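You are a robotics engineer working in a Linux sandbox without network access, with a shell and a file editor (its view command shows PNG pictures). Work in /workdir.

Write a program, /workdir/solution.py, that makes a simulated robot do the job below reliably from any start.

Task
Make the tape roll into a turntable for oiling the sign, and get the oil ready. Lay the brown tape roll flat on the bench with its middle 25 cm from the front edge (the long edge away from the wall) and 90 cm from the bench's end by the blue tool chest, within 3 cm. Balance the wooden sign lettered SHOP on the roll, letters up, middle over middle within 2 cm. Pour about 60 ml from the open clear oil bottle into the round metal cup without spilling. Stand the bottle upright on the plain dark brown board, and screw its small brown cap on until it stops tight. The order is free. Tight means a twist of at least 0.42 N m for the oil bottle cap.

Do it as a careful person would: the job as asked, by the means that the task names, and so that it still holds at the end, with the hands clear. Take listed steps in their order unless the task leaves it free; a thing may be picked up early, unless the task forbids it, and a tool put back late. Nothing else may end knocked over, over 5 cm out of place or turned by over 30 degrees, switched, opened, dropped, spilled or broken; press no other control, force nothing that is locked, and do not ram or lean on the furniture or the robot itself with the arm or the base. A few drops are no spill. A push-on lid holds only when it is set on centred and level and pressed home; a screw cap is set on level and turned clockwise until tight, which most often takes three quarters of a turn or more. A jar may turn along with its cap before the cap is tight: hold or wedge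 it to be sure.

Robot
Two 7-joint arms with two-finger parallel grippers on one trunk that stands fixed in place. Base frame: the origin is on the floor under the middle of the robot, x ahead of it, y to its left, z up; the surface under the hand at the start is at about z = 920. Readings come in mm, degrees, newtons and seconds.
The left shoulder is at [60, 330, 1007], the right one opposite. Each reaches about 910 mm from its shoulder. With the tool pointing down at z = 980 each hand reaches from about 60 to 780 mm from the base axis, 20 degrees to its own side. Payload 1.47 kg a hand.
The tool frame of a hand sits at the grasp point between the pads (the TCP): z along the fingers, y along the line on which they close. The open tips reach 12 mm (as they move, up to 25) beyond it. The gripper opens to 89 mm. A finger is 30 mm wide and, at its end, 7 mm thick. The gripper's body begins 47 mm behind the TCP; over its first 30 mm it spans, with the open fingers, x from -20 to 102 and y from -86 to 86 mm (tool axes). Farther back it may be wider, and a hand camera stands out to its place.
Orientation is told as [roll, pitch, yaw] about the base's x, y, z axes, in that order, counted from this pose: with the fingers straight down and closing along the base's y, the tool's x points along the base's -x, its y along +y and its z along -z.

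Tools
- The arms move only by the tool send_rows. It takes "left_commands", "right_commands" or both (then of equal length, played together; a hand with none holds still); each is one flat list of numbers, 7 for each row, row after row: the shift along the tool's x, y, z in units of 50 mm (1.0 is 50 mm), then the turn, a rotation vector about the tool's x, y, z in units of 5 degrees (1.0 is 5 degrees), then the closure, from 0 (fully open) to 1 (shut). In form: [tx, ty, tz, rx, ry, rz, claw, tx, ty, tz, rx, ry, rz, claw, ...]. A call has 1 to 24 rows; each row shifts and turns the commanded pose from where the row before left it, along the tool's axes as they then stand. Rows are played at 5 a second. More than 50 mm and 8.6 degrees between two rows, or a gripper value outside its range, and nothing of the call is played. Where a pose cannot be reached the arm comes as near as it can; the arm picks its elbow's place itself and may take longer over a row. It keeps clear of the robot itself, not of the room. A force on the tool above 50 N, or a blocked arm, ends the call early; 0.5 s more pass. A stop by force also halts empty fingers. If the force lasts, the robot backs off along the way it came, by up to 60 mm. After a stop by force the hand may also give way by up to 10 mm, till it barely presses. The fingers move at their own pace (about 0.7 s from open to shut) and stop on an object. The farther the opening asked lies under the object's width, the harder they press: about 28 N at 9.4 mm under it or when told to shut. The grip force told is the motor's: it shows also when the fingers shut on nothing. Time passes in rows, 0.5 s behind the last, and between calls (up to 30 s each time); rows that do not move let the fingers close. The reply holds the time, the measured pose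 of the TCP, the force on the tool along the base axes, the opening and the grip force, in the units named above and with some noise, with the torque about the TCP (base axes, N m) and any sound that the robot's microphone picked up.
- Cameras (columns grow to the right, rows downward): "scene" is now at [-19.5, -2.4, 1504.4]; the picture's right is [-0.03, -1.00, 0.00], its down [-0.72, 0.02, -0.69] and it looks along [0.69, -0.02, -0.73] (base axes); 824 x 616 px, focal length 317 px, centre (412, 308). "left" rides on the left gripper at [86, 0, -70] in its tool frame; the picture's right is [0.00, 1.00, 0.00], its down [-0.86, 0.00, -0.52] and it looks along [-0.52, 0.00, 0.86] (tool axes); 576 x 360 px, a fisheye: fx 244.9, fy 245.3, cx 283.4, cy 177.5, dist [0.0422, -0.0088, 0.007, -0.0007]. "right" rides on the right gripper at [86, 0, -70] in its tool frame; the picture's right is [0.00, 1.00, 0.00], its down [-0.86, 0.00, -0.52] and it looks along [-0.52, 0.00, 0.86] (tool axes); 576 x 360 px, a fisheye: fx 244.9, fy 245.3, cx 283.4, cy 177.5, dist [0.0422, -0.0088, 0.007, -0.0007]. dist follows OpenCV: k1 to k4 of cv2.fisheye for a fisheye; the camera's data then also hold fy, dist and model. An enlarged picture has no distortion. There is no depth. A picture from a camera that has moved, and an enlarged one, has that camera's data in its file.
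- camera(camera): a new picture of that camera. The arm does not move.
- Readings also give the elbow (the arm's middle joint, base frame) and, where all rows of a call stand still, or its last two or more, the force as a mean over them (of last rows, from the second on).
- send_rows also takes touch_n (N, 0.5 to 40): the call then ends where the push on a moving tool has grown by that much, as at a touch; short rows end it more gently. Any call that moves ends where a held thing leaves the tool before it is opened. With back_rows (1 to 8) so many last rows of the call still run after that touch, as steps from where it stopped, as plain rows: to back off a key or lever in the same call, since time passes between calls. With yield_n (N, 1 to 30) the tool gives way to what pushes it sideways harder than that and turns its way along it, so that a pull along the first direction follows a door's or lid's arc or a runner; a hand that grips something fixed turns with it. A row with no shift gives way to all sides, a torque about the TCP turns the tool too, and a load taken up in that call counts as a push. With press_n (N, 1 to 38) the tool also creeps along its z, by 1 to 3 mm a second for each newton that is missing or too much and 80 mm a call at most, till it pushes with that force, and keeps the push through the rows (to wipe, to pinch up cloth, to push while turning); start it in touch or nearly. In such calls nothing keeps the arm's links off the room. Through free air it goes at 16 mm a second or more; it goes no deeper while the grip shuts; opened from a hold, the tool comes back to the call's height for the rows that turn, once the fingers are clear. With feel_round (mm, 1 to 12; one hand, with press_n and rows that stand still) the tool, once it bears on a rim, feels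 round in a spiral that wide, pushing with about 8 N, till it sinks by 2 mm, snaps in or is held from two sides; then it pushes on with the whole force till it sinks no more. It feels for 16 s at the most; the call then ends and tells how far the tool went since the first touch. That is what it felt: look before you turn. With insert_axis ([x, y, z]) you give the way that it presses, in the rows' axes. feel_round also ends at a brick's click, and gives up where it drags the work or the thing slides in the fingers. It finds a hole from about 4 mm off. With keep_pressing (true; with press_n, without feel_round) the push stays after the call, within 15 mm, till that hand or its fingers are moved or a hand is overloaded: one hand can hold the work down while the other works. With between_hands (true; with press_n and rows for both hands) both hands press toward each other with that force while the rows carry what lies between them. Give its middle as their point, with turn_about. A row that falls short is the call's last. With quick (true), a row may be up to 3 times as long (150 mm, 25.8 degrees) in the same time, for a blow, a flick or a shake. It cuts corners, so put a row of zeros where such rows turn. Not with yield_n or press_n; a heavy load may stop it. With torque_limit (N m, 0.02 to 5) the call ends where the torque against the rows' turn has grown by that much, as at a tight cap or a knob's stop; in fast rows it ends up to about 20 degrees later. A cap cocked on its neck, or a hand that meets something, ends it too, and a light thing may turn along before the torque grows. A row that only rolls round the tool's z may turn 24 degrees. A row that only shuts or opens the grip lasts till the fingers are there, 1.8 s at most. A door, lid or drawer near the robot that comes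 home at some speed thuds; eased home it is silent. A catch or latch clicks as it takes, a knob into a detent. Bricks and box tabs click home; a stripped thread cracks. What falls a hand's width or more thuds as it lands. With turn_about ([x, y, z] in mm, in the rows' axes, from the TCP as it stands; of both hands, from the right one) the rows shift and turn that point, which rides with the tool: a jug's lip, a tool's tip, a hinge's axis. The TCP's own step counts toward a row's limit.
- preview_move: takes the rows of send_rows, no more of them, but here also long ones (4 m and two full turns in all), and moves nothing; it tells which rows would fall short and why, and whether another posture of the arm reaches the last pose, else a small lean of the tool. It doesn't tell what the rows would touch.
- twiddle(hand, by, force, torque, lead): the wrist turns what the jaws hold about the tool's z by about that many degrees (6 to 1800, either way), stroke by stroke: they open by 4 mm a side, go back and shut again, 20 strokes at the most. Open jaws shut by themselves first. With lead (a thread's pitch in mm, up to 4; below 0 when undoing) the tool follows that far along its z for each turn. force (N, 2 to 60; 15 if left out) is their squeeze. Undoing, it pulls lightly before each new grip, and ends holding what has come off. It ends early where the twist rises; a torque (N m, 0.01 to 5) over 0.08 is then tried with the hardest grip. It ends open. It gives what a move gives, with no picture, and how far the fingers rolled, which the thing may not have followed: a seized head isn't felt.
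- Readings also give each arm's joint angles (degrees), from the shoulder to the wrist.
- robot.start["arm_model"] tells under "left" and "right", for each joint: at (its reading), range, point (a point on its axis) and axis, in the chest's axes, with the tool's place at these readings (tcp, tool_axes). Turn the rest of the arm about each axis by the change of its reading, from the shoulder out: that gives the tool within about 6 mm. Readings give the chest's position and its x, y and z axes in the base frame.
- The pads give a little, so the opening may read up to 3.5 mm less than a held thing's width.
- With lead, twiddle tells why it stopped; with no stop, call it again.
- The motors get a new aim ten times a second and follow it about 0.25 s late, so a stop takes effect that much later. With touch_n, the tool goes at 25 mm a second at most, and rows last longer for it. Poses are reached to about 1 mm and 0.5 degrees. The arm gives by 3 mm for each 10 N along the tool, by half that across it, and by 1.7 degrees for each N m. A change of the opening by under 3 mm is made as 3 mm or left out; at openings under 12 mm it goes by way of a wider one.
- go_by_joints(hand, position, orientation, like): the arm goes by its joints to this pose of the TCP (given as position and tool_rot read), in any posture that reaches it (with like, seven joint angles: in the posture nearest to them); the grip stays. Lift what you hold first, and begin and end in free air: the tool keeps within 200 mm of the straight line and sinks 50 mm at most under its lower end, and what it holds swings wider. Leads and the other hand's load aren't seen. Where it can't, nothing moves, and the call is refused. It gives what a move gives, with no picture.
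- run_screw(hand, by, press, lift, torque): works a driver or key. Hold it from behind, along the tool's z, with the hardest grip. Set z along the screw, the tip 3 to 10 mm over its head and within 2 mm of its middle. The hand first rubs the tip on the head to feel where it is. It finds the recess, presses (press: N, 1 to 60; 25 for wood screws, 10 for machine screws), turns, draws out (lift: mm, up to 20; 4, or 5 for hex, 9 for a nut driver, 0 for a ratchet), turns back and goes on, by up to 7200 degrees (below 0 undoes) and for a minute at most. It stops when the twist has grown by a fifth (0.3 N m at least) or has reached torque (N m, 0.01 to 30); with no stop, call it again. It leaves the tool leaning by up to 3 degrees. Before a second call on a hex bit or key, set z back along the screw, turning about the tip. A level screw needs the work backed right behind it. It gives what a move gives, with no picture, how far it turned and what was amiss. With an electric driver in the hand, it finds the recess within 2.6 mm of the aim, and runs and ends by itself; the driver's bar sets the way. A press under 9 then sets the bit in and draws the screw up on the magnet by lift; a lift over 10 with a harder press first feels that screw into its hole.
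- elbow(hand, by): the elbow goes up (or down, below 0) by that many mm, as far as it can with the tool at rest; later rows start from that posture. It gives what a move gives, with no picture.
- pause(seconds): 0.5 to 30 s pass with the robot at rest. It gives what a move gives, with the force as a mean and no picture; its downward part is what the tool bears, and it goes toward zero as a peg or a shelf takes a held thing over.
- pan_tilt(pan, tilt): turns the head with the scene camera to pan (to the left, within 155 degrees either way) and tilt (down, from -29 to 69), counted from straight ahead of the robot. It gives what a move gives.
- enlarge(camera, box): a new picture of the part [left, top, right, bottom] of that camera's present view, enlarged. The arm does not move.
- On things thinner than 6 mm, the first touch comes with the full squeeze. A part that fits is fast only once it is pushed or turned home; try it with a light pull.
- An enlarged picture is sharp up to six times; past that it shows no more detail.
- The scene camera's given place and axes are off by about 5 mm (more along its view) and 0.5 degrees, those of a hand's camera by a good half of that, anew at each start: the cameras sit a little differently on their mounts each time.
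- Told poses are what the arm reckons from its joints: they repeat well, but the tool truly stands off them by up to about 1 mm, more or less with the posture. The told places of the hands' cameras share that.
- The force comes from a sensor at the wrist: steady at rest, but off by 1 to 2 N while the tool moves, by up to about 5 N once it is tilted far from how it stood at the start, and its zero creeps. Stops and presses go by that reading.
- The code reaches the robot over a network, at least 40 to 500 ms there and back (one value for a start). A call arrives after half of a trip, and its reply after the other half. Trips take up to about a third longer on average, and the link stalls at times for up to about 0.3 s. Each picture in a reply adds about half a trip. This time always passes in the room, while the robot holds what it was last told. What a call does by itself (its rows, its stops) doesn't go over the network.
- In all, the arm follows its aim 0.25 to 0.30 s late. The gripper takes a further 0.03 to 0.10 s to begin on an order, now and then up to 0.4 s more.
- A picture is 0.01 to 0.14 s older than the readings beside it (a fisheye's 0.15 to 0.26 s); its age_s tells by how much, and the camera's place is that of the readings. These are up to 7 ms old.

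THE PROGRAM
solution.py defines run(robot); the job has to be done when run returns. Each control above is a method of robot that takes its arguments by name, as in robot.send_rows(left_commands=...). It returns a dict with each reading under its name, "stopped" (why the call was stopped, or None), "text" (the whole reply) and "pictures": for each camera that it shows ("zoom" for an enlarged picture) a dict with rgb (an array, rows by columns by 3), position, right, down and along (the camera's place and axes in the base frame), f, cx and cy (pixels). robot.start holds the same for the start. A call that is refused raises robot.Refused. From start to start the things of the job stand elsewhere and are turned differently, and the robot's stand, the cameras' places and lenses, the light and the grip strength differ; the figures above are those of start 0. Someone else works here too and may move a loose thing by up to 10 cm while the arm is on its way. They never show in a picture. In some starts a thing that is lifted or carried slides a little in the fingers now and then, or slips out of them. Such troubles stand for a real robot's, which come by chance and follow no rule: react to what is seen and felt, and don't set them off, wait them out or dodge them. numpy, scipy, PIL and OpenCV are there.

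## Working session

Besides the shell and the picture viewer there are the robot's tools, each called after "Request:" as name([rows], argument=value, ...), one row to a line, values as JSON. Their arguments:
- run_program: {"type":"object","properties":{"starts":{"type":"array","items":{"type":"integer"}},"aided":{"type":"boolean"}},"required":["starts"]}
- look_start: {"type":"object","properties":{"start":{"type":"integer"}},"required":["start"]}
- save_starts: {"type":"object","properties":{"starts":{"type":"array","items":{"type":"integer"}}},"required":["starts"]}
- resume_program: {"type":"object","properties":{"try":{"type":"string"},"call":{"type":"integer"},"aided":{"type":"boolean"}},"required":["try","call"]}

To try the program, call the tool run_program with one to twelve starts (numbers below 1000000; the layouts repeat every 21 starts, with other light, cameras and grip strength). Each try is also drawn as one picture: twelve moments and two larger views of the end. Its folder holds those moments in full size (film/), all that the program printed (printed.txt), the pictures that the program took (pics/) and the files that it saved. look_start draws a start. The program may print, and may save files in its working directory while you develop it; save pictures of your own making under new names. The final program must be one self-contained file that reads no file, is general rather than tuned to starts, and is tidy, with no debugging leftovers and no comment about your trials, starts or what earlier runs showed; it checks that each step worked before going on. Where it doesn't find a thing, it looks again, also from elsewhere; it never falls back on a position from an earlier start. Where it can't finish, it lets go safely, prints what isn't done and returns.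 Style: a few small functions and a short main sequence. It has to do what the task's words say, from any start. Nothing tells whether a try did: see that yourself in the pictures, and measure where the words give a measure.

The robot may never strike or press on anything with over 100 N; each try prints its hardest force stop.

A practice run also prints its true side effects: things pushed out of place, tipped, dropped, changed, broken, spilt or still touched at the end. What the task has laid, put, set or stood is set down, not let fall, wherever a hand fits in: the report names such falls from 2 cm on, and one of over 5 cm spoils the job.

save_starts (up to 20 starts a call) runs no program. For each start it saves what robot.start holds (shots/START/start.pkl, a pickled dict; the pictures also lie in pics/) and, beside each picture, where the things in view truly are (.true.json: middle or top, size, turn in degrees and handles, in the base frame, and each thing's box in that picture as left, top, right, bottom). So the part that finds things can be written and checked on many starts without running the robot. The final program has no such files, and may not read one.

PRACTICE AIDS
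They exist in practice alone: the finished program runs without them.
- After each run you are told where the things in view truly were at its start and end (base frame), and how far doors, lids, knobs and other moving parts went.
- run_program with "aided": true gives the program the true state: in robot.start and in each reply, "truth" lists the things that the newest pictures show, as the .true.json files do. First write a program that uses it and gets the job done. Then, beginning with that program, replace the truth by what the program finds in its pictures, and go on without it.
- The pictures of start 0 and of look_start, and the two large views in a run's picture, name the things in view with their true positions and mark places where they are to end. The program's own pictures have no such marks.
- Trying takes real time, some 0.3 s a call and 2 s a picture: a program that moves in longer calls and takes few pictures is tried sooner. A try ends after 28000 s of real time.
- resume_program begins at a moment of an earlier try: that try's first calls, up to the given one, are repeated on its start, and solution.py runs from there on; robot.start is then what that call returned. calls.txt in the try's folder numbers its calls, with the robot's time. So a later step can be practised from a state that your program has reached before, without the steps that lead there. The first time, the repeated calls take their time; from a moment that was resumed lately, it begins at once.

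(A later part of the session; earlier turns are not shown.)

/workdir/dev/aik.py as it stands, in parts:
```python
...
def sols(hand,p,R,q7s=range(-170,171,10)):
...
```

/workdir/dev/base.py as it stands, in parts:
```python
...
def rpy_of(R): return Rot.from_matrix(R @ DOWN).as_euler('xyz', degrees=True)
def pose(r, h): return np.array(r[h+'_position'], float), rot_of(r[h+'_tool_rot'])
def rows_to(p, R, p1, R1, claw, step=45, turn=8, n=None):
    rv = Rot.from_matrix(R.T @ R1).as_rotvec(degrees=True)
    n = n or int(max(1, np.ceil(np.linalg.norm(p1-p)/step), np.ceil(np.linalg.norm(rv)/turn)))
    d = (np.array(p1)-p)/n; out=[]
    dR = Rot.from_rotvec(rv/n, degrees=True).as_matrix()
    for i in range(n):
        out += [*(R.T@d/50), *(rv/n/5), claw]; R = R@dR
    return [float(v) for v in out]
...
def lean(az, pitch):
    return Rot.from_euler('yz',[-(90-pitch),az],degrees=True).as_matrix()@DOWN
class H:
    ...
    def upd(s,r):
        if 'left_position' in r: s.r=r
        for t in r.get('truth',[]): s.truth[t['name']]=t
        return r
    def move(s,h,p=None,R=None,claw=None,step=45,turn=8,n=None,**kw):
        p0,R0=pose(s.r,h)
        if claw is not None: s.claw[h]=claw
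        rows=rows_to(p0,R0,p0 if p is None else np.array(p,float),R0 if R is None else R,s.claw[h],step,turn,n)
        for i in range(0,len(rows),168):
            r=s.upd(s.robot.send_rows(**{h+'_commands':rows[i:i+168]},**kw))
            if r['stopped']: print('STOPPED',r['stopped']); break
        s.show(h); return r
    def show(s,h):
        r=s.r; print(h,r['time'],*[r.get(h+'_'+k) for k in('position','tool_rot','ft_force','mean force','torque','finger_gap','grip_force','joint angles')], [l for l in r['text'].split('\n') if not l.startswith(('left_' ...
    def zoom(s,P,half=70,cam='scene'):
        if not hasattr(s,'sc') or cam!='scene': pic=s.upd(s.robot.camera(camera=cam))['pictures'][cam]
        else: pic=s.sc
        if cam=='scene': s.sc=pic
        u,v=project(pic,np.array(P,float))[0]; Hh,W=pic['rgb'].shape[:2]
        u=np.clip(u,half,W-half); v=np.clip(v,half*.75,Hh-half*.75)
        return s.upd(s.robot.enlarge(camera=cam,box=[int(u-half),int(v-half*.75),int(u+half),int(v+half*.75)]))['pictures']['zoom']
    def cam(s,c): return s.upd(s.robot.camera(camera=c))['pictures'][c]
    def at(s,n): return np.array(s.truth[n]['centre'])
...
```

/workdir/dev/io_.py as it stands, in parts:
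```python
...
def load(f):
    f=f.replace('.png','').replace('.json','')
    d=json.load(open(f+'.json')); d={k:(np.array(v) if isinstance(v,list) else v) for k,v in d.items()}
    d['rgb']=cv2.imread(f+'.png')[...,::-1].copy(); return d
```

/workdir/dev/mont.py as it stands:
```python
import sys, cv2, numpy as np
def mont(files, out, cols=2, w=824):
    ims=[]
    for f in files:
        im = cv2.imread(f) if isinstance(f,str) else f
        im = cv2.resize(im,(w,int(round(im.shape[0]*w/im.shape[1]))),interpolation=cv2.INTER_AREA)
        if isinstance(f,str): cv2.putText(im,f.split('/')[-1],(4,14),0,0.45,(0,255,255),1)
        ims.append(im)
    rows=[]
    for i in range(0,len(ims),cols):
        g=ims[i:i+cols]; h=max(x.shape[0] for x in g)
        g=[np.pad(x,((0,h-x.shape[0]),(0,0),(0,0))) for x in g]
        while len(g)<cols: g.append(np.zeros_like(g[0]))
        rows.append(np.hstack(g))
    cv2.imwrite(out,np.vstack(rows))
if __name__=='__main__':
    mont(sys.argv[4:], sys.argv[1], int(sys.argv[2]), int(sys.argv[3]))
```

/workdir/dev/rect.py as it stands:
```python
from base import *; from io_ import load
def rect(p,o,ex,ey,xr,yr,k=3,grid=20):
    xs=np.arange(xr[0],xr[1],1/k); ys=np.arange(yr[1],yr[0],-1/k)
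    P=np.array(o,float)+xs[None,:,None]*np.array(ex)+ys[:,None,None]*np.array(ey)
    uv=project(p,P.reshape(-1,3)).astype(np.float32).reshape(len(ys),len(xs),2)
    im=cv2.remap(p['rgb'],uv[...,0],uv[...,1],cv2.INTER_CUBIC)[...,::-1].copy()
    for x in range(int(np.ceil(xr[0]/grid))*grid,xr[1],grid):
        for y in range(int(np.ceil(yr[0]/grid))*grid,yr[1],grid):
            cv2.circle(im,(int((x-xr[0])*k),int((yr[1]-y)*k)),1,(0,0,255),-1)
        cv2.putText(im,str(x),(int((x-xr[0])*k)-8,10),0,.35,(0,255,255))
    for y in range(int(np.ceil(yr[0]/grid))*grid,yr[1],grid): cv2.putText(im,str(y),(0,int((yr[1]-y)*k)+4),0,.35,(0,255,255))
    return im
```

View /workdir/pics/a.png

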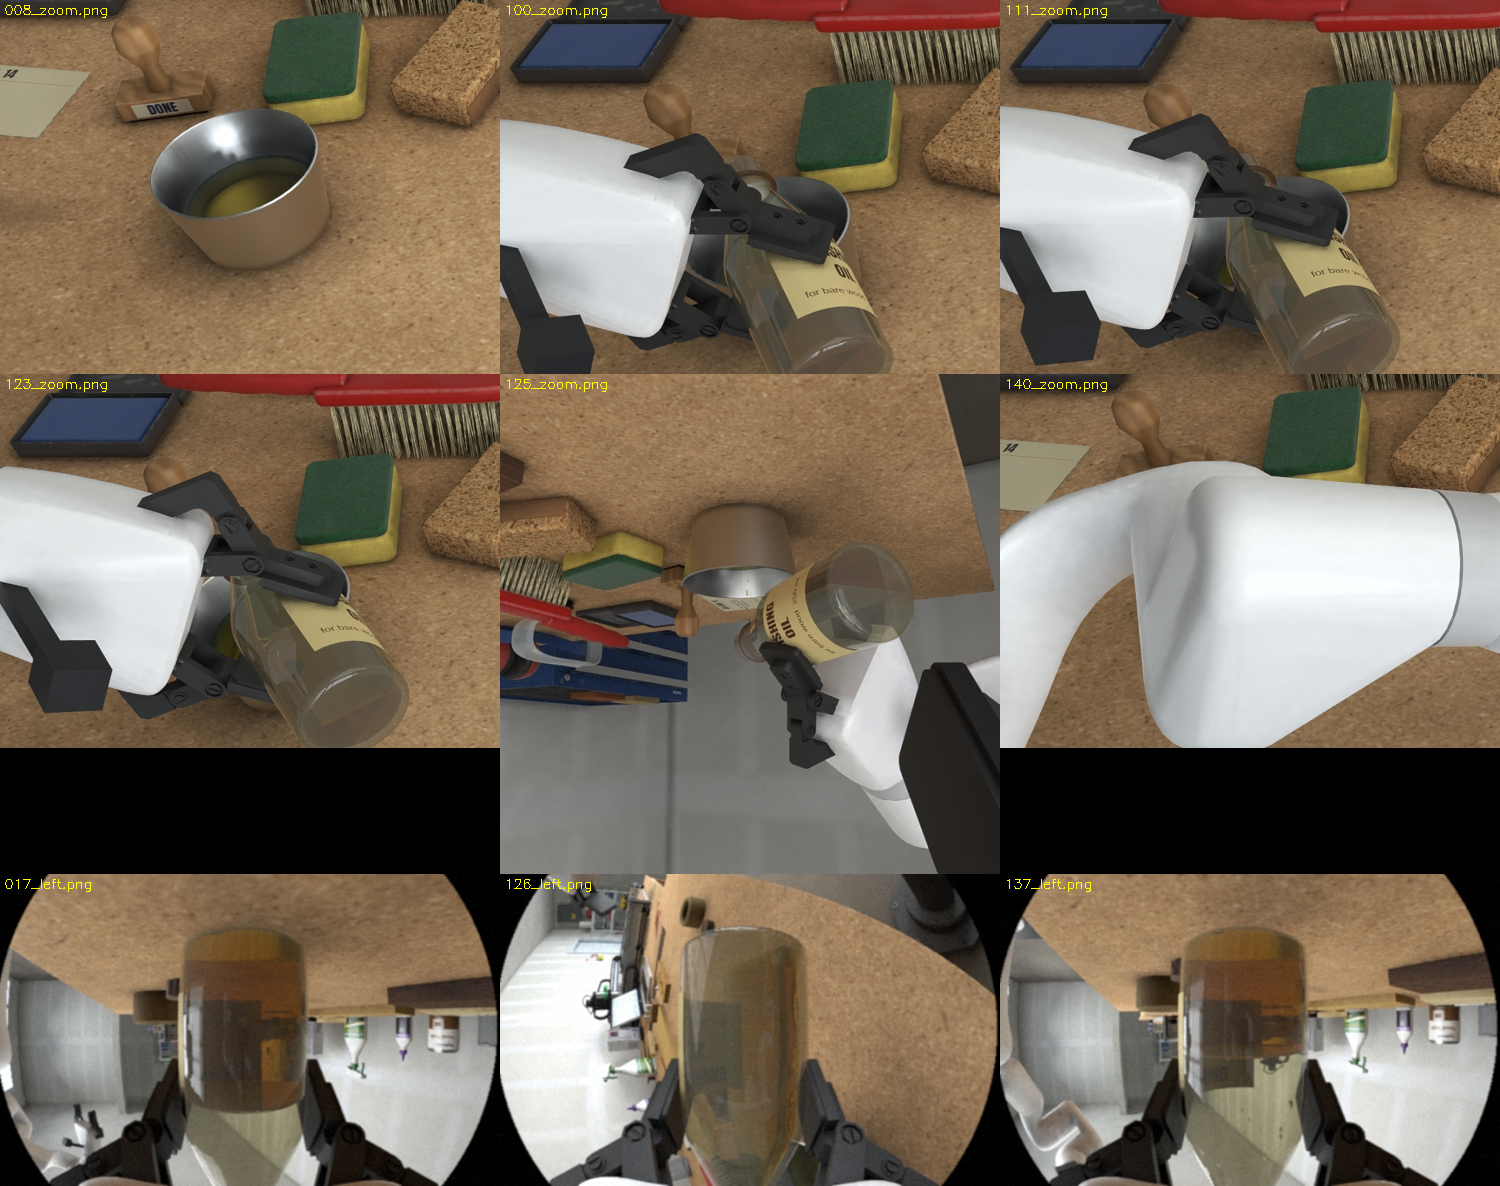

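```bash
cd /workdir/dev; cat > nom.py <<'EOF'
from aik import *
def nominal(hand,p,R):
    "elbow-up postures (third joint near 0)"
    ss=[x for x in sols(hand,p,R,np.arange(-174,175,3)) if abs(x[0][2])<12 and x[2][2]>1100]
    best={}
    for x in ss:
        k=(x[0][6]>0,x[0][5]>0)
        if k not in best or abs(x[0][2])<abs(best[k][0][2]): best[k]=x
    return list(best.values())
if __name__=='__main__':
  np.set_printoptions(precision=0,suppress=True,linewidth=200)
  for p in [(692,-133),(412,-115),(301,66),(312,157),(550,252),(450,0),(753,-25),(460,158),(530,300),(460,400)]:
    for az in (30,0,-30,-60,-90,-120):
        for x in nominal('left',np.array([*p,998.]),lean(az,30)):
            if x[1]>20: print(p,az,x[0],round(x[1]),x[2],x[3])
EOF
python3 nom.py
```

```text
(692, -133) 0 [ 42.  40.   1.  75. -73.  38. -87.] 78 [ 229.  177. 1199.] [ 480.  -57. 1125.]
(692, -133) -30 [  36.   37.   -7.   83.  -68.   -2. -108.] 67 [ 241.  206. 1208.] [ 533.   42. 1101.]
(692, -133) -30 [  32.   37.   -1.   82.  -74.    0. -105.] 70 [ 247.  214. 1208.] [ 535.   42. 1104.]
(692, -133) -60 [36. 37. -2. 81. 78. 23. 90.] 81 [ 238.  204. 1210.] [ 519.   14. 1122.]
(692, -133) -90 [22. 51.  4. 56. 61. 59. 87.] 59 [ 299.  228. 1152.] [ 616.   79. 1125.]
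(412, -115) 30 [ 77.  25.  -6.  94. -56.  84. -60.] 87 [ 103.  165. 1251.] [ 210. -155. 1154.]
(412, -115) 0 [ 77.  33.   0.  93. 109. -63. 117.] 32 [ 107.  133. 1226.] [ 181. -183. 1092.]
(412, -115) -30 [ 65.  11.   8. 128.  75. -39. 132.] 43 [  99.  229. 1284.] [ 176.  -44. 1077.]
(301, 66) 30 [ 91. -12.  -9. 138. -55.  89. -48.] 43 [  68.  341. 1304.] [ 110.   21. 1166.]
(301, 66) 0 [ 85. -36.  -6. 159. -72.  68. -63.] 22 [  55.  458. 1275.] [ 104.  134. 1151.]
(301, 66) -120 [ 13. -16.   0. 142.  57.  84.  51.] 39 [  32.  336. 1303.] [ 345.  260. 1163.]
(312, 157) 30 [ 74. -31.   1. 155. -56.  85. -54.] 26 [  30.  431. 1285.] [ 115.  114. 1160.]
(312, 157) -90 [ -5. -39.  -2. 161.  60.  79.  60.] 20 [ -85.  320. 1267.] [ 246.  352. 1154.]
(312, 157) -120 [  7. -15.  -9. 140.  46.  94.  45.] 41 [  35.  342. 1303.] [ 359.  346. 1168.]
(550, 252) 0 [   8.  -14.   -2.  139. -136.    7.  -42.] 39 [  41.  335. 1304.] [ 364.  303. 1170.]
(550, 252) 0 [ 27.  -8.  -2. 154.  44. -32. 153.] 22 [  72.  326. 1304.] [ 302.  217. 1063.]
(550, 252) -30 [ 13. -15.  -5. 143. 107.  19.  60.] 38 [  34.  341. 1303.] [ 348.  292. 1154.]
(550, 252) -60 [ -28.   21.    9.  113. -109.  -61. -126.] 34 [ 198.  395. 1263.] [ 485.  487. 1083.]
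(550, 252) -90 [-11.  12.  -4. 111.  58.  86.  54.] 70 [ 171.  355. 1282.] [ 489.  444. 1160.]
(550, 252) -120 [-15.  32.   4.  80.  42. 109.  48.] 69 [ 256.  378. 1226.] [ 595.  443. 1166.]
(450, 0) -30 [  39.  -11.   -2.  137. -132.    8.  -45.] 43 [  57.  335. 1305.] [ 315.  140. 1168.]
(450, 0) -30 [ 48.  -5.   9. 151.  46. -31. 153.] 22 [  73.  305. 1303.] [ 218.   94. 1063.]
(450, 0) -60 [ 35. -13.   4. 141. 109.  20.  60.] 40 [  48.  334. 1304.] [ 296.  136. 1154.]
(450, 0) -90 [  14.   22.   -3.  111. -105.  -63. -126.] 32 [ 214.  294. 1259.] [ 511.  236. 1083.]
(753, -25) 30 [ 43.  53.  -7.  53. -58.  63. -87.] 56 [ 257.  153. 1143.] [ 532.  -65. 1125.]
(753, -25) 0 [ 38.  37. -11.  82. -70.  22. -90.] 81 [ 237.  206. 1212.] [ 539.   51. 1122.]
(753, -25) -30 [ 41.  38. -11.  83.  82.   2. 105.] 70 [ 232.  192. 1207.] [ 523.   23. 1104.]
(753, -25) -30 [ 32.  37.   2.  84.  70.  -4. 111.] 64 [ 244.  213. 1210.] [ 520.   27. 1098.]
(753, -25) -60 [21. 38.  1. 79. 74. 33. 87.] 80 [ 265.  249. 1207.] [ 581.  121. 1125.]
(753, -25) -90 [ 9. 62. 11. 38. 52. 71. 90.] 41 [ 337.  274. 1101.] [ 677.  189. 1122.]
(460, 158) 30 [ 48. -15.  -1. 143. -72.  63. -60.] 38 [  42.  351. 1303.] [ 258.  118. 1154.]
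(460, 158) 0 [ 20. -29.   6. 155. -98.  20. -66.] 26 [ -32.  359. 1289.] [ 262.  227. 1148.]
(460, 158) 0 [ 55.  -8.  -0. 152.  81. -46. 138.] 29 [  66.  323. 1305.] [ 218.  107. 1073.]
(460, 158) -30 [ 29. -26.  -1. 148. 146.   3.  33.] 29 [ -10.  370. 1294.] [ 282.  213. 1177.]
(460, 158) -60 [ 11. -25.  -3. 152.  83.  42.  66.] 29 [ -14.  347. 1295.] [ 301.  295. 1148.]
(460, 158) -90 [ -10.   22.    2.  111. -118.  -75. -132.] 20 [ 218.  356. 1258.] [ 516.  397. 1077.]
(530, 300) -60 [ -29.   21.    2.  114. -111.  -67. -129.] 28 [ 194.  401. 1263.] [ 462.  535. 1080.]
(530, 300) -60 [ -7.  -7. -11. 135.  70.  62.  60.] 46 [  72.  342. 1304.] [ 376.  436. 1154.]
(530, 300) -90 [-16.  12.  -6. 111.  55.  90.  51.] 70 [ 165.  366. 1283.] [ 471.  490. 1163.]
(530, 300) -120 [-13.  31.  -5.  82.  42. 114.  42.] 64 [ 250.  380. 1231.] [ 579.  486. 1170.]
(460, 400) 30 [-18. -37.   7. 161. -98.  13. -69.] 20 [ -67.  283. 1272.] [ 251.  361. 1145.]
(460, 400) 30 [ 20. -16.   4. 160.  81. -44. 138.] 21 [  31.  336. 1303.] [ 276.  235. 1073.]
(460, 400) 0 [  6. -34. -10. 153. 141.  -0.  33.] 28 [ -58.  351. 1280.] [ 278.  359. 1177.]
(460, 400) 0 [ -3. -34.   0. 156. 127.   3.  51.] 25 [ -61.  324. 1279.] [ 270.  341. 1163.]
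(460, 400) -30 [-33. -30.   3. 156.  80.  51.  66.] 25 [ -23.  273. 1287.] [ 253.  439. 1148.]
(460, 400) -60 [-31.  -9.  -8. 136.  60.  78.  54.] 45 [  59.  338. 1305.] [ 311.  535. 1160.]
(460, 400) -120 [-30.  26.   2.  89.  30. 117.  33.] 61 [ 212.  416. 1248.] [ 515.  578. 1177.]
```

```bash
cd /workdir/dev; cat > vol.py <<'EOF'
import numpy as np
def kept(tilt, prof=((2,96,149,168),(30,30,13,13))):
    z=np.arange(prof[0][0]+.25,168,.5); r=np.interp(z,*prof); t=np.radians(tilt)
    c=np.clip((prof[1][-1]-(168-z)/np.tan(t))/r,-1,1)
    return (r*r*(np.arccos(c)-c*np.sqrt(1-c*c))).sum()*.5/1000
if __name__=='__main__':
    for t in range(60,92,2): print(t, round(kept(t)), round(kept(t)/2.827+2,1))
EOF
python3 vol.py; python3 -c "
from rect import *
import json
ims=[]
for n,g in (('017_left',(455,38,920)),('137_left',(454,38,933))):
    p=load('../runs/006_start3/pics/'+n)
    f=np.array([.5,-.866,0]); s=np.array([-.866,-.5,0])
    ims.append(rect(p,np.array(g)-29.7*f,s,(0,0,1),(-50,50),(-10,130),k=4,grid=10))
cv2.imwrite('../pics/a.png',np.hstack(ims))
"
```

```text
60 339 121.8
62 334 120.3
64 329 118.5
66 323 116.3
68 315 113.5
70 306 110.1
72 294 105.8
74 278 100.4
76 258 93.3
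78 234 84.8
80 208 75.5
82 181 66.0
84 154 56.3
86 126 46.7
88 100 37.4
90 75 28.5
```

View /workdir/pics/a.png

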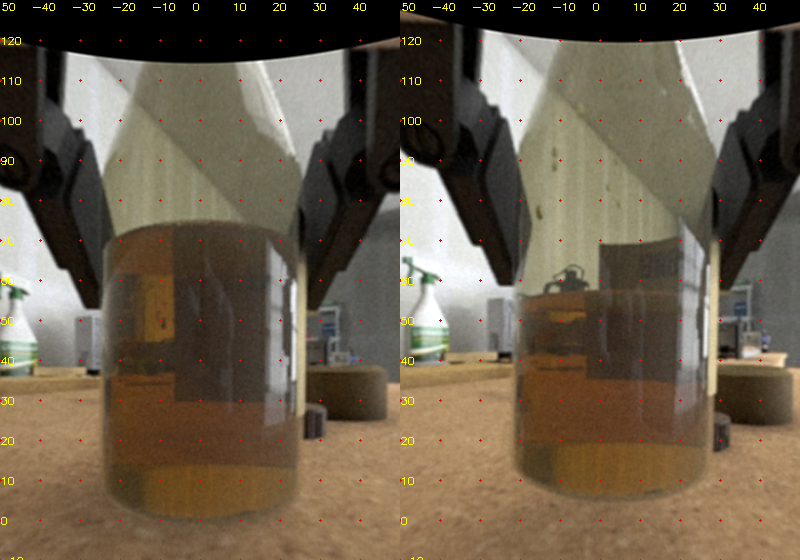

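```bash
cd /workdir/dev; cat > t1.py <<'EOF'
from nom import *
def fam(p,R):
    ss=[x for x in sols('left',p,R,np.arange(-174,175,3)) if abs(x[0][2])<25 and x[2][2]>1100 and x[0][5]>0 and x[0][4]>-20 and abs(x[0][0])<100]
    return min(ss,key=lambda x:abs(x[0][2])) if ss else None
S=np.array([60,330.])
print('upright: rows d, cols delta; margin/J6')
for d in range(250,900,50):
    s=''
    for dl in range(0,130,10):
        rad=-30; p=S+d*np.array([np.cos(np.radians(rad)),np.sin(np.radians(rad))])
        x=fam(np.array([*p,1000.]),lean(rad-dl,30))
        s+= '   -    ' if x is None else f'{x[1]:3.0f}/{x[0][5]:3.0f} '
    print(d,s)
print('pour (cup at d)')
for d in range(300,700,50):
    s=''
    for dl in range(0,130,10):
        rad=0; c=S+d*np.array([1,0]); R=lean(rad-dl,30); mouth=R.T@(np.array([0,0,90.])+8*R[:,2]*[1,1,0]/.866)
        m=[]
        for t in (0,30,60,88):
            a=np.radians(30); rho=np.arccos((np.cos(np.radians(t))-.25)/.75); Rt=R@Rot.from_rotvec([0,0,rho]).as_matrix()
            x=fam(np.array([*c,920+max(120,168*np.cos(np.radians(t))+70)])-Rt@mouth,Rt)
            m.append(-1 if x is None else x[1])
        s+= f'{min(m):3.0f}/{m[-1]:3.0f} '
    print(d,s)
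EOF
python3 t1.py
```

```text
upright: rows d, cols delta; margin/J6
250    -       -       -       -      5/ 89  12/ 92  18/ 96  25/ 97  31/101  37/102  42/104  48/109  53/111 
300    -       -       -      2/ 56   9/ 68  16/ 80  23/ 83  30/ 89  37/ 95  43/ 98  50/101    -     62/110 
350    -      6/  1   6/ 18  10/ 40  16/ 54  22/ 69  29/ 77  37/ 86  44/ 90  51/ 94    -     65/106  67/111 
400  27/  0  23/  2  19/ 14  20/ 35  24/ 56  30/ 59  37/ 73  44/ 79    -       -     68/102  71/107  66/112 
450   2/  1  33/  5  29/ 17    -     32/ 40  38/ 54    -       -       -     69/ 95  78/ 98  72/106  62/116 
500   2/  2  42/  8  39/ 18    -       -       -       -     62/ 76  71/ 86  79/ 91  78/100  69/109  59/119 
550    -     44/  7  48/ 18    -       -       -     63/ 62  72/ 75  82/ 87  85/ 93  73/105  64/113  41/128 
600   9/  0  49/  7  58/ 18    -       -     67/ 55  74/ 62  84/ 76  88/ 84  77/ 93  60/105    -       -    
650    -     56/  5  68/ 21    -       -     78/ 57  86/ 64  86/ 73  74/ 84  55/ 99    -       -       -    
700  56/  0  69/  4  79/ 18    -     84/ 43  89/ 52  83/ 63  71/ 75  49/ 94    -       -       -       -    
750    -     82/  8  87/ 10  87/ 26  84/ 44  78/ 54  65/ 67  42/ 83    -       -       -       -       -    
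800  52/  1  67/  5  78/ 19  76/ 29  69/ 43  56/ 57    -       -       -       -       -       -       -    
850   1/  2  46/  9  61/ 22  54/ 34    -       -       -       -       -       -       -       -       -    
pour (cup at d)
300  -1/  5  -1/ 12  -1/ 17  12/ 22  18/ 27  24/ 33  30/ 38  38/ 44  44/ 49  51/ 54  -1/ 59  -1/ -1  -1/ -1 
350   1/ 19   5/ 22  11/ 25  16/ 30  23/ 35  29/ 40  36/ 46  43/ 52  -1/ -1  -1/ -1  -1/ -1  63/ 72  59/ 67 
400  11/ 32  14/ 32  19/ 34  23/ 38  29/ 43  35/ 49  -1/ 55  -1/ -1  -1/ -1  -1/ 74  72/ 77  63/ 71  57/ 65 
450  -1/ 43  26/ 42  -1/ -1  32/ 47  -1/ -1  -1/ -1  -1/ -1  -1/ 71  -1/ 78  75/ 83  72/ 80  64/ 72  54/ 64 
500  -1/ 53  -1/ 51  -1/ -1  -1/ -1  -1/ -1  -1/ 68  -1/ 74  -1/ 82  76/ 90  79/ 85  70/ 75  60/ 66  43/ 54 
550  -1/ -1  -1/ -1  -1/ -1  -1/ 67  -1/ 72  -1/ 79  -1/ 86  77/ 89  79/ 79  66/ 68  48/ 54  -1/ -1  -1/ -1 
600  -1/ 71  -1/ -1  -1/ 73  -1/ 77  -1/ 84  70/ 91  79/ 83  73/ 73  59/ 59  -1/ 35  -1/ -1  -1/ -1  -1/ -1 
650  -1/ 80  -1/ 81  -1/ 85  70/ 90  74/ 87  78/ 78  66/ 66  48/ 48  -1/ -1  -1/ -1  -1/ -1  -1/ -1  -1/ -1 
```

```bash
cd /workdir; cat dev/base.py > solution.py; cat >> solution.py <<'EOF'
def unit(az): return np.array([np.cos(np.radians(az)),np.sin(np.radians(az)),0])
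def run(robot):
    h=H(robot)
    def joints(hand,p,R,like):
        r=h.upd(robot.go_by_joints(hand=hand,position=[float(v) for v in p],orientation=[float(v) for v in rpy_of(R)],like=like)); h.show(hand)
    joints('right',[300,-560,1230],lean(-90,90),[-40,-20,0,90,0,110,-130])
    joints('left',[520,560,1230],lean(110,90),[-26,10,0,70,0,100,-96])
    h.cam('left')
    # finger reach against opening
    h.move('right',[420,-520,960])
    for gap in (89,80,70,60,45,34,15):
        h.move('right',claw=1-gap/89)
        h.move('right',[420,-520,925],step=3,touch_n=2)
        h.upd(robot.pause(seconds=.5)); h.show('right')
        h.move('right',[420,-520,955])
    h.move('right',[300,-560,1230],claw=0)
    joints('left',[420,520,1230],lean(-70,30),[-20,-10,0,120,60,70,60])
    h.upd(robot.pan_tilt(pan=0,tilt=48)); h.cam('scene')
    b=h.at('finishing oil bottle'); az=-95; f=unit(az); R=lean(az,30); g=np.array([b[0],b[1],998])-8*f
    h.move('left',g-70*f+[0,0,190],lean(az,70)); h.cam('left'); h.zoom(b+[0,0,0],80,'left')
    h.move('left',g-20*f+[0,0,130],R); h.cam('left')
    h.move('left',g-12*f,R,step=10,touch_n=3)
    h.move('left',g,R,step=10,touch_n=3)
    h.move('left',claw=1); h.cam('left')
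    cap=h.at('oil bottle cap'); Rr=lean(-100,90)
    h.move('right',cap+[0,-30,260],Rr); h.cam('right')
    print(robot.preview_move(right_commands=rows_to(*pose(h.r,'right'),b+[0,0,95],Rr,0))['text'])
    h.move('right',b+[0,0,160],Rr,claw=.5); h.cam('right')
    h.move('right',b+[0,0,93],Rr,step=5,touch_n=2); h.cam('right'); h.zoom(b+[0,0,60],90)
    for a in range(-130,-340,-30):
        h.move('right',R=lean(a,90),touch_n=3)
    h.zoom(b+[0,0,60],90)
EOF
```

```text
(no output)
```

Request:
run_program(starts=[3], aided=true)

```text
start 3: the program ran to its end; ended at 86 s after 63 calls; force stops 0; side effects: oil bottle is still touched; picture: runs/007_start3/film.png
truly, at the start (base frame, mm): tape roll middle [439.0, -153.0, 937.0], turned 90.0 degrees; bench wing top top [820.0, 130.0, 920.0], turned -90.0 degrees; engraved shop sign middle [735.0, -363.0, 929.0], turned -90.0 degrees; finishing oil bottle middle [455.0, 38.0, 1004.0], turned -30.0 degrees; oil cup middle [527.0, 365.0, 950.0], turned 7.0 degrees; walnut blank middle [670.0, 115.0, 929.0], turned -84.0 degrees; oil bottle cap middle [450.0, -60.0, 928.0], turned -90.0 degrees
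truly, at the end (base frame, mm): tape roll middle [439.0, -153.0, 937.0], turned 90.0 degrees; bench wing top top [820.0, 130.0, 920.0], turned -90.0 degrees; engraved shop sign middle [735.0, -363.0, 929.0], turned -90.0 degrees; finishing oil bottle middle [455.0, 38.0, 1004.0], turned -30.0 degrees; oil cup middle [527.0, 365.0, 950.0], turned 7.0 degrees; walnut blank middle [670.0, 115.0, 929.0], turned -84.0 degrees; oil bottle cap middle [450.0, -60.0, 928.0], turned -90.0 degrees; sanding block middle [685.0, 255.0, 935.0], turned -18.0 degrees; sponge middle [675.0, 365.0, 936.0]; maple plaque middle [890.0, 130.0, 929.0], turned -90.0 degrees
9.7, -7.2, 92.3, -2.6, 107.1, -131.1] []
left 50.0 [420.0, 519.6, 1230.2] [-0.2, -60.0, -70.0] [-0.2, -0.6, -0.3] None [-0.04, -0.04, -0.01] 88.9 0.2 [-63.5, 5.1, 6.5, 84.2, 53.8, 122.1, 70.0] []
left 54.2 [462.4, 115.5, 1186.9] [0.2, -19.7, -95.1] [0.3, -0.1, 0.0] None [-0.02, 0.03, -0.05] 88.9 0.0 [-42.3, -10.9, 52.1, 90.1, 28.2, 94.3, 97.1] []
left 56.6 [458.3, 66.7, 1128.0] [-0.3, -60.3, -94.7] [-0.1, -0.1, -0.6] None [-0.1, 0.0, -0.04] 88.9 0.0 [-37.7, -14.4, 40.6, 118.7, 69.7, 86.4, 72.1] []
left 62.8 [455.8, 57.0, 998.5] [-0.1, -59.7, -94.9] [0.0, -0.2, -0.2] None [-0.05, 0.01, -0.08] 88.9 0.0 [-34.2, -4.4, 45.2, 130.2, 70.7, 69.8, 58.2] []
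left 63.9 [455.7, 45.9, 997.3] [-0.1, -60.2, -94.9] [-0.1, -0.1, -0.3] None [-0.06, 0.01, -0.07] 88.9 0.1 [-33.3, -3.7, 46.0, 130.1, 71.8, 68.3, 58.2] []
left 65.5 [455.8, 46.2, 997.4] [0.0, -60.2, -94.9] [0.3, -0.2, -0.2] [-0.08, -0.22, -0.09] [-0.04, -0.04, -0.04] 61.2 28.2 [-33.3, -3.7, 45.9, 130.1, 71.7, 68.3, 58.2] []
right 68.9 [451.0, -89.7, 1188.9] [-0.1, 0.2, -99.8] [-0.5, 0.2, -0.2] None [-0.02, -0.07, 0.0] 88.9 0.1 [-17.9, 2.1, 50.9, 78.5, -1.4, 100.2, -47.5] []
every row is in reach
right 70.7 [456.0, 37.6, 1164.8] [0.1, -0.2, -100.5] [0.1, 0.2, 0.8] None [-0.04, 0.01, 0.0] 44.8 0.0 [9.5, 25.6, 53.2, 58.9, -21.1, 104.3, -25.1] []
right 74.5 [454.9, 37.7, 1097.2] [0.1, -0.1, -99.9] [-0.3, 0.2, 0.0] None [-0.02, -0.04, 0.0] 44.4 0.1 [-0.9, 20.7, 56.8, 78.5, -17.3, 89.9, -25.9] []
right 76.7 [454.7, 38.0, 1097.1] [0.0, 0.1, -129.8] [0.2, -0.2, -0.2] None [0.03, 0.03, -0.01] 44.4 0.1 [2.5, 18.8, 51.4, 78.8, -14.6, 89.1, 2.3] []
right 78.1 [455.1, 37.0, 1097.9] [0.0, 0.1, -160.4] [0.0, -0.1, 0.3] None [-0.01, 0.01, -0.01] 44.4 0.0 [6.1, 17.5, 46.1, 78.7, -12.6, 88.9, 31.5] []
right 79.6 [454.6, 37.1, 1097.3] [-0.1, 0.0, 170.4] [0.1, 0.1, 0.0] None [-0.02, 0.02, -0.01] 44.4 0.0 [9.4, 16.5, 41.5, 79.0, -10.8, 88.5, 59.7] []
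right 81.1 [454.6, 37.9, 1096.8] [-0.1, -0.1, 140.0] [-0.1, 0.0, 0.0] None [0.0, -0.01, -0.01] 44.4 0.0 [12.8, 15.8, 37.1, 79.1, -9.4, 88.2, 89.2] []
right 82.5 [454.5, 37.9, 1097.1] [0.0, 0.1, 109.9] [0.0, 0.1, 0.1] None [-0.02, 0.0, -0.01] 44.4 0.0 [16.1, 15.3, 33.0, 79.0, -8.3, 88.2, 118.5] []
right 84.0 [454.5, 37.6, 1096.9] [0.0, 0.1, 80.1] [0.2, 0.1, -0.1] None [-0.02, 0.03, -0.01] 44.4 0.0 [19.0, 14.8, 29.2, 79.0, -7.2, 88.2, 147.7] []
right 85.6 [454.7, 37.7, 1097.8] [0.1, 0.0, 49.9] [0.2, 0.1, 0.3] None [-0.02, 0.04, -0.01] 44.4 0.0 [30.5, 13.7, 15.1, 78.9, -3.4, 87.9, 175.4] []
```

```bash
cd /workdir/runs; d=$(ls -d * | tail -1); grep -v "95[45]\.[0-9]\]" $d/printed.txt | head -36 | cut -c1-210 | sed 's/, / /g' ; ls $d/pics/*.png | xargs -n1 basename | tr '\n' ' '
```

```text
right 2.6 [299.3 -560.0 1230.3] [0.0 -0.1 -90.0] [-0.3 0.1 -0.1] None [-0.02 -0.04 0.0] 88.9 0.0 [-39.0 -19.5 -3.3 92.1 -1.2 107.3 -132.5] []
left 4.9 [519.3 561.2 1230.0] [0.1 -0.1 110.0] [0.0 0.3 -0.2] None [-0.03 0.01 0.0] 88.9 0.1 [-26.7 24.4 0.3 38.6 -0.3 117.1 -96.7] []
right 7.2 [419.8 -519.4 960.3] [-0.2 0.0 -90.0] [0.4 -0.4 -0.3] None [0.05 0.05 0.0] 88.9 0.0 [-31.4 -11.4 3.5 130.2 0.7 61.3 -118.3] []
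right 8.1 [419.6 -519.2 959.6] [0.0 -0.1 -90.0] [-0.1 0.0 0.2] [-0.08 -0.15 0.05] [0.0 -0.01 0.0] 88.9 0.1 [-31.4 -11.5 3.4 130.5 0.7 61.0 -118.4] []
STOPPED stopped in row 12 (right hand): the force on the tool changed by as much as was asked; the commanded pose now lies on the row's line as far along as the tool got
right 11.0 [420.1 -520.2 932.0] [0.0 0.0 -90.0] [0.3 -0.1 0.4] None [-0.02 0.04 0.0] 88.9 0.2 [-31.1 -9.5 3.2 133.3 0.6 56.3 -118.3] ["stopped in row 12 (right hand): the force on the tool changed
right 12.2 [420.1 -520.2 932.0] [0.0 -0.1 -90.0] [-0.1 0.0 0.1] [-0.07 0.0 0.31] [0.0 0.02 -0.01] 88.9 0.6 [-31.1 -9.6 3.2 133.3 0.6 56.2 -118.3] []
STOPPED stopped in row 9 (right hand): the force on the tool changed by as much as was asked; the commanded pose now lies on the row's line as far along as the tool got
right 16.6 [419.9 -519.9 935.6] [0.0 0.0 -90.0] [0.3 0.2 0.3] None [-0.02 0.04 -0.01] 80.1 0.3 [-30.7 -9.8 2.8 132.9 0.5 56.9 -118.2] ["stopped in row 9 (right hand): the force on the tool changed
right 17.8 [419.9 -519.9 935.6] [0.0 -0.1 -90.0] [0.0 0.5 0.0] [0.06 0.36 0.18] [-0.05 0.03 -0.01] 80.1 0.6 [-30.7 -9.8 2.8 132.9 0.5 56.8 -118.2] []
STOPPED stopped in row 8 (right hand): the force on the tool changed by as much as was asked; the commanded pose now lies on the row's line as far along as the tool got
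right 22.0 [420.6 -520.4 938.6] [0.0 0.0 -90.0] [0.3 0.0 0.4] None [-0.02 0.03 0.01] 70.0 0.2 [-30.4 -9.9 2.5 132.5 0.5 57.4 -118.2] ["stopped in row 8 (right hand): the force on the tool changed 
right 23.1 [420.6 -520.4 938.6] [0.0 -0.1 -90.0] [0.2 0.2 0.1] [0.18 0.1 0.34] [-0.03 0.03 0.0] 70.0 0.3 [-30.4 -9.9 2.5 132.5 0.5 57.4 -118.2] []
STOPPED stopped in row 7 (right hand): the force on the tool changed by as much as was asked; the commanded pose now lies on the row's line as far along as the tool got
right 27.1 [419.2 -519.8 940.8] [0.0 0.0 -90.0] [0.1 0.0 0.5] None [-0.02 0.0 0.0] 59.8 0.1 [-30.1 -10.3 2.2 132.5 0.4 57.8 -118.2] ["stopped in row 7 (right hand): the force on the tool changed b
right 28.2 [419.2 -519.8 940.9] [0.0 0.0 -90.0] [0.1 0.0 0.4] [0.23 0.01 0.45] [-0.01 0.02 0.0] 59.8 0.0 [-30.1 -10.3 2.2 132.5 0.4 57.8 -118.2] []
STOPPED stopped in row 6 (right hand): the force on the tool changed by as much as was asked; the commanded pose now lies on the row's line as far along as the tool got
right 32.0 [419.6 -519.9 943.4] [0.0 0.0 -90.0] [-0.2 0.1 0.7] None [0.0 0.01 0.01] 44.8 0.1 [-29.9 -10.4 2.0 132.1 0.4 58.2 -118.2] ["stopped in row 6 (right hand): the force on the tool changed 
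right 33.1 [419.7 -519.9 943.4] [0.0 0.0 -90.0] [-0.1 -0.1 0.3] [-0.2 0.05 0.42] [0.03 0.03 0.0] 44.8 0.5 [-29.9 -10.4 2.0 132.1 0.4 58.2 -118.1] []
STOPPED stopped in row 6 (right hand): the force on the tool changed by as much as was asked; the commanded pose now lies on the row's line as far along as the tool got
right 36.8 [420.9 -520.1 944.5] [0.0 0.0 -90.0] [-0.2 0.2 0.6] None [-0.04 -0.02 0.0] 33.9 0.0 [-29.6 -10.3 1.8 131.8 0.3 58.4 -118.1] ["stopped in row 6 (right hand): the force on the tool change
right 38.0 [420.9 -520.0 944.5] [0.0 -0.1 -90.0] [-0.1 0.2 0.2] [-0.12 0.03 0.24] [-0.03 0.0 0.0] 33.9 0.0 [-29.6 -10.3 1.8 131.9 0.3 58.4 -118.0] []
STOPPED stopped in row 6 (right hand): the force on the tool changed by as much as was asked; the commanded pose now lies on the row's line as far along as the tool got
right 41.7 [419.4 -519.7 945.3] [0.0 0.0 -90.0] [0.2 -0.1 0.2] None [0.01 0.01 0.0] 14.7 0.1 [-29.4 -10.5 1.5 132.0 0.3 58.5 -118.1] ["stopped in row 6 (right hand): the force on the tool changed 
right 42.8 [419.4 -519.7 945.3] [0.0 -0.1 -90.0] [0.0 0.0 0.2] [0.09 0.04 0.26] [-0.01 0.01 0.0] 14.7 0.0 [-29.4 -10.6 1.6 132.1 0.3 58.5 -118.1] []
right 45.9 [300.7 -560.5 1228.9] [0.1 -0.1 -89.9] [0.4 0.0 -0.2] None [-0.02 0.04 0.0] 88.9 0.1 [-33.4 -19.7 -7.2 92.3 -2.6 107.1 -131.1] []
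left 50.0 [420.0 519.6 1230.2] [-0.2 -60.0 -70.0] [-0.2 -0.6 -0.3] None [-0.04 -0.04 -0.01] 88.9 0.2 [-63.5 5.1 6.5 84.2 53.8 122.1 70.0] []
left 54.2 [462.4 115.5 1186.9] [0.2 -19.7 -95.1] [0.3 -0.1 0.0] None [-0.02 0.03 -0.05] 88.9 0.0 [-42.3 -10.9 52.1 90.1 28.2 94.3 97.1] []
left 56.6 [458.3 66.7 1128.0] [-0.3 -60.3 -94.7] [-0.1 -0.1 -0.6] None [-0.1 0.0 -0.04] 88.9 0.0 [-37.7 -14.4 40.6 118.7 69.7 86.4 72.1] []
left 62.8 [455.8 57.0 998.5] [-0.1 -59.7 -94.9] [0.0 -0.2 -0.2] None [-0.05 0.01 -0.08] 88.9 0.0 [-34.2 -4.4 45.2 130.2 70.7 69.8 58.2] []
left 63.9 [455.7 45.9 997.3] [-0.1 -60.2 -94.9] [-0.1 -0.1 -0.3] None [-0.06 0.01 -0.07] 88.9 0.1 [-33.3 -3.7 46.0 130.1 71.8 68.3 58.2] []
left 65.5 [455.8 46.2 997.4] [0.0 -60.2 -94.9] [0.3 -0.2 -0.2] [-0.08 -0.22 -0.09] [-0.04 -0.04 -0.04] 61.2 28.2 [-33.3 -3.7 45.9 130.1 71.7 68.3 58.2] []
right 68.9 [451.0 -89.7 1188.9] [-0.1 0.2 -99.8] [-0.5 0.2 -0.2] None [-0.02 -0.07 0.0] 88.9 0.1 [-17.9 2.1 50.9 78.5 -1.4 100.2 -47.5] []
every row is in reach
right 70.7 [456.0 37.6 1164.8] [0.1 -0.2 -100.5] [0.1 0.2 0.8] None [-0.04 0.01 0.0] 44.8 0.0 [9.5 25.6 53.2 58.9 -21.1 104.3 -25.1] []
right 74.5 [454.9 37.7 1097.2] [0.1 -0.1 -99.9] [-0.3 0.2 0.0] None [-0.02 -0.04 0.0] 44.4 0.1 [-0.9 20.7 56.8 78.5 -17.3 89.9 -25.9] []
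000_left.png 000_right.png 000_scene.png 003_left.png 045_scene.png 047_left.png 048_left.png 049_zoom.png 052_left.png 057_left.png 060_right.png 063_right.png 066_right.png 067_scene.png 068_zoom.png 077_zoom.png 
```

```bash
cd /workdir/runs/007_start3/pics; python3 /workdir/dev/mont.py /workdir/pics/a.png 3 480 003_left.png 047_left.png 052_left.png 060_right.png 063_right.png 066_right.png 045_scene.png 049_zoom.png 068_zoom.png
```

```text
(no output)
```

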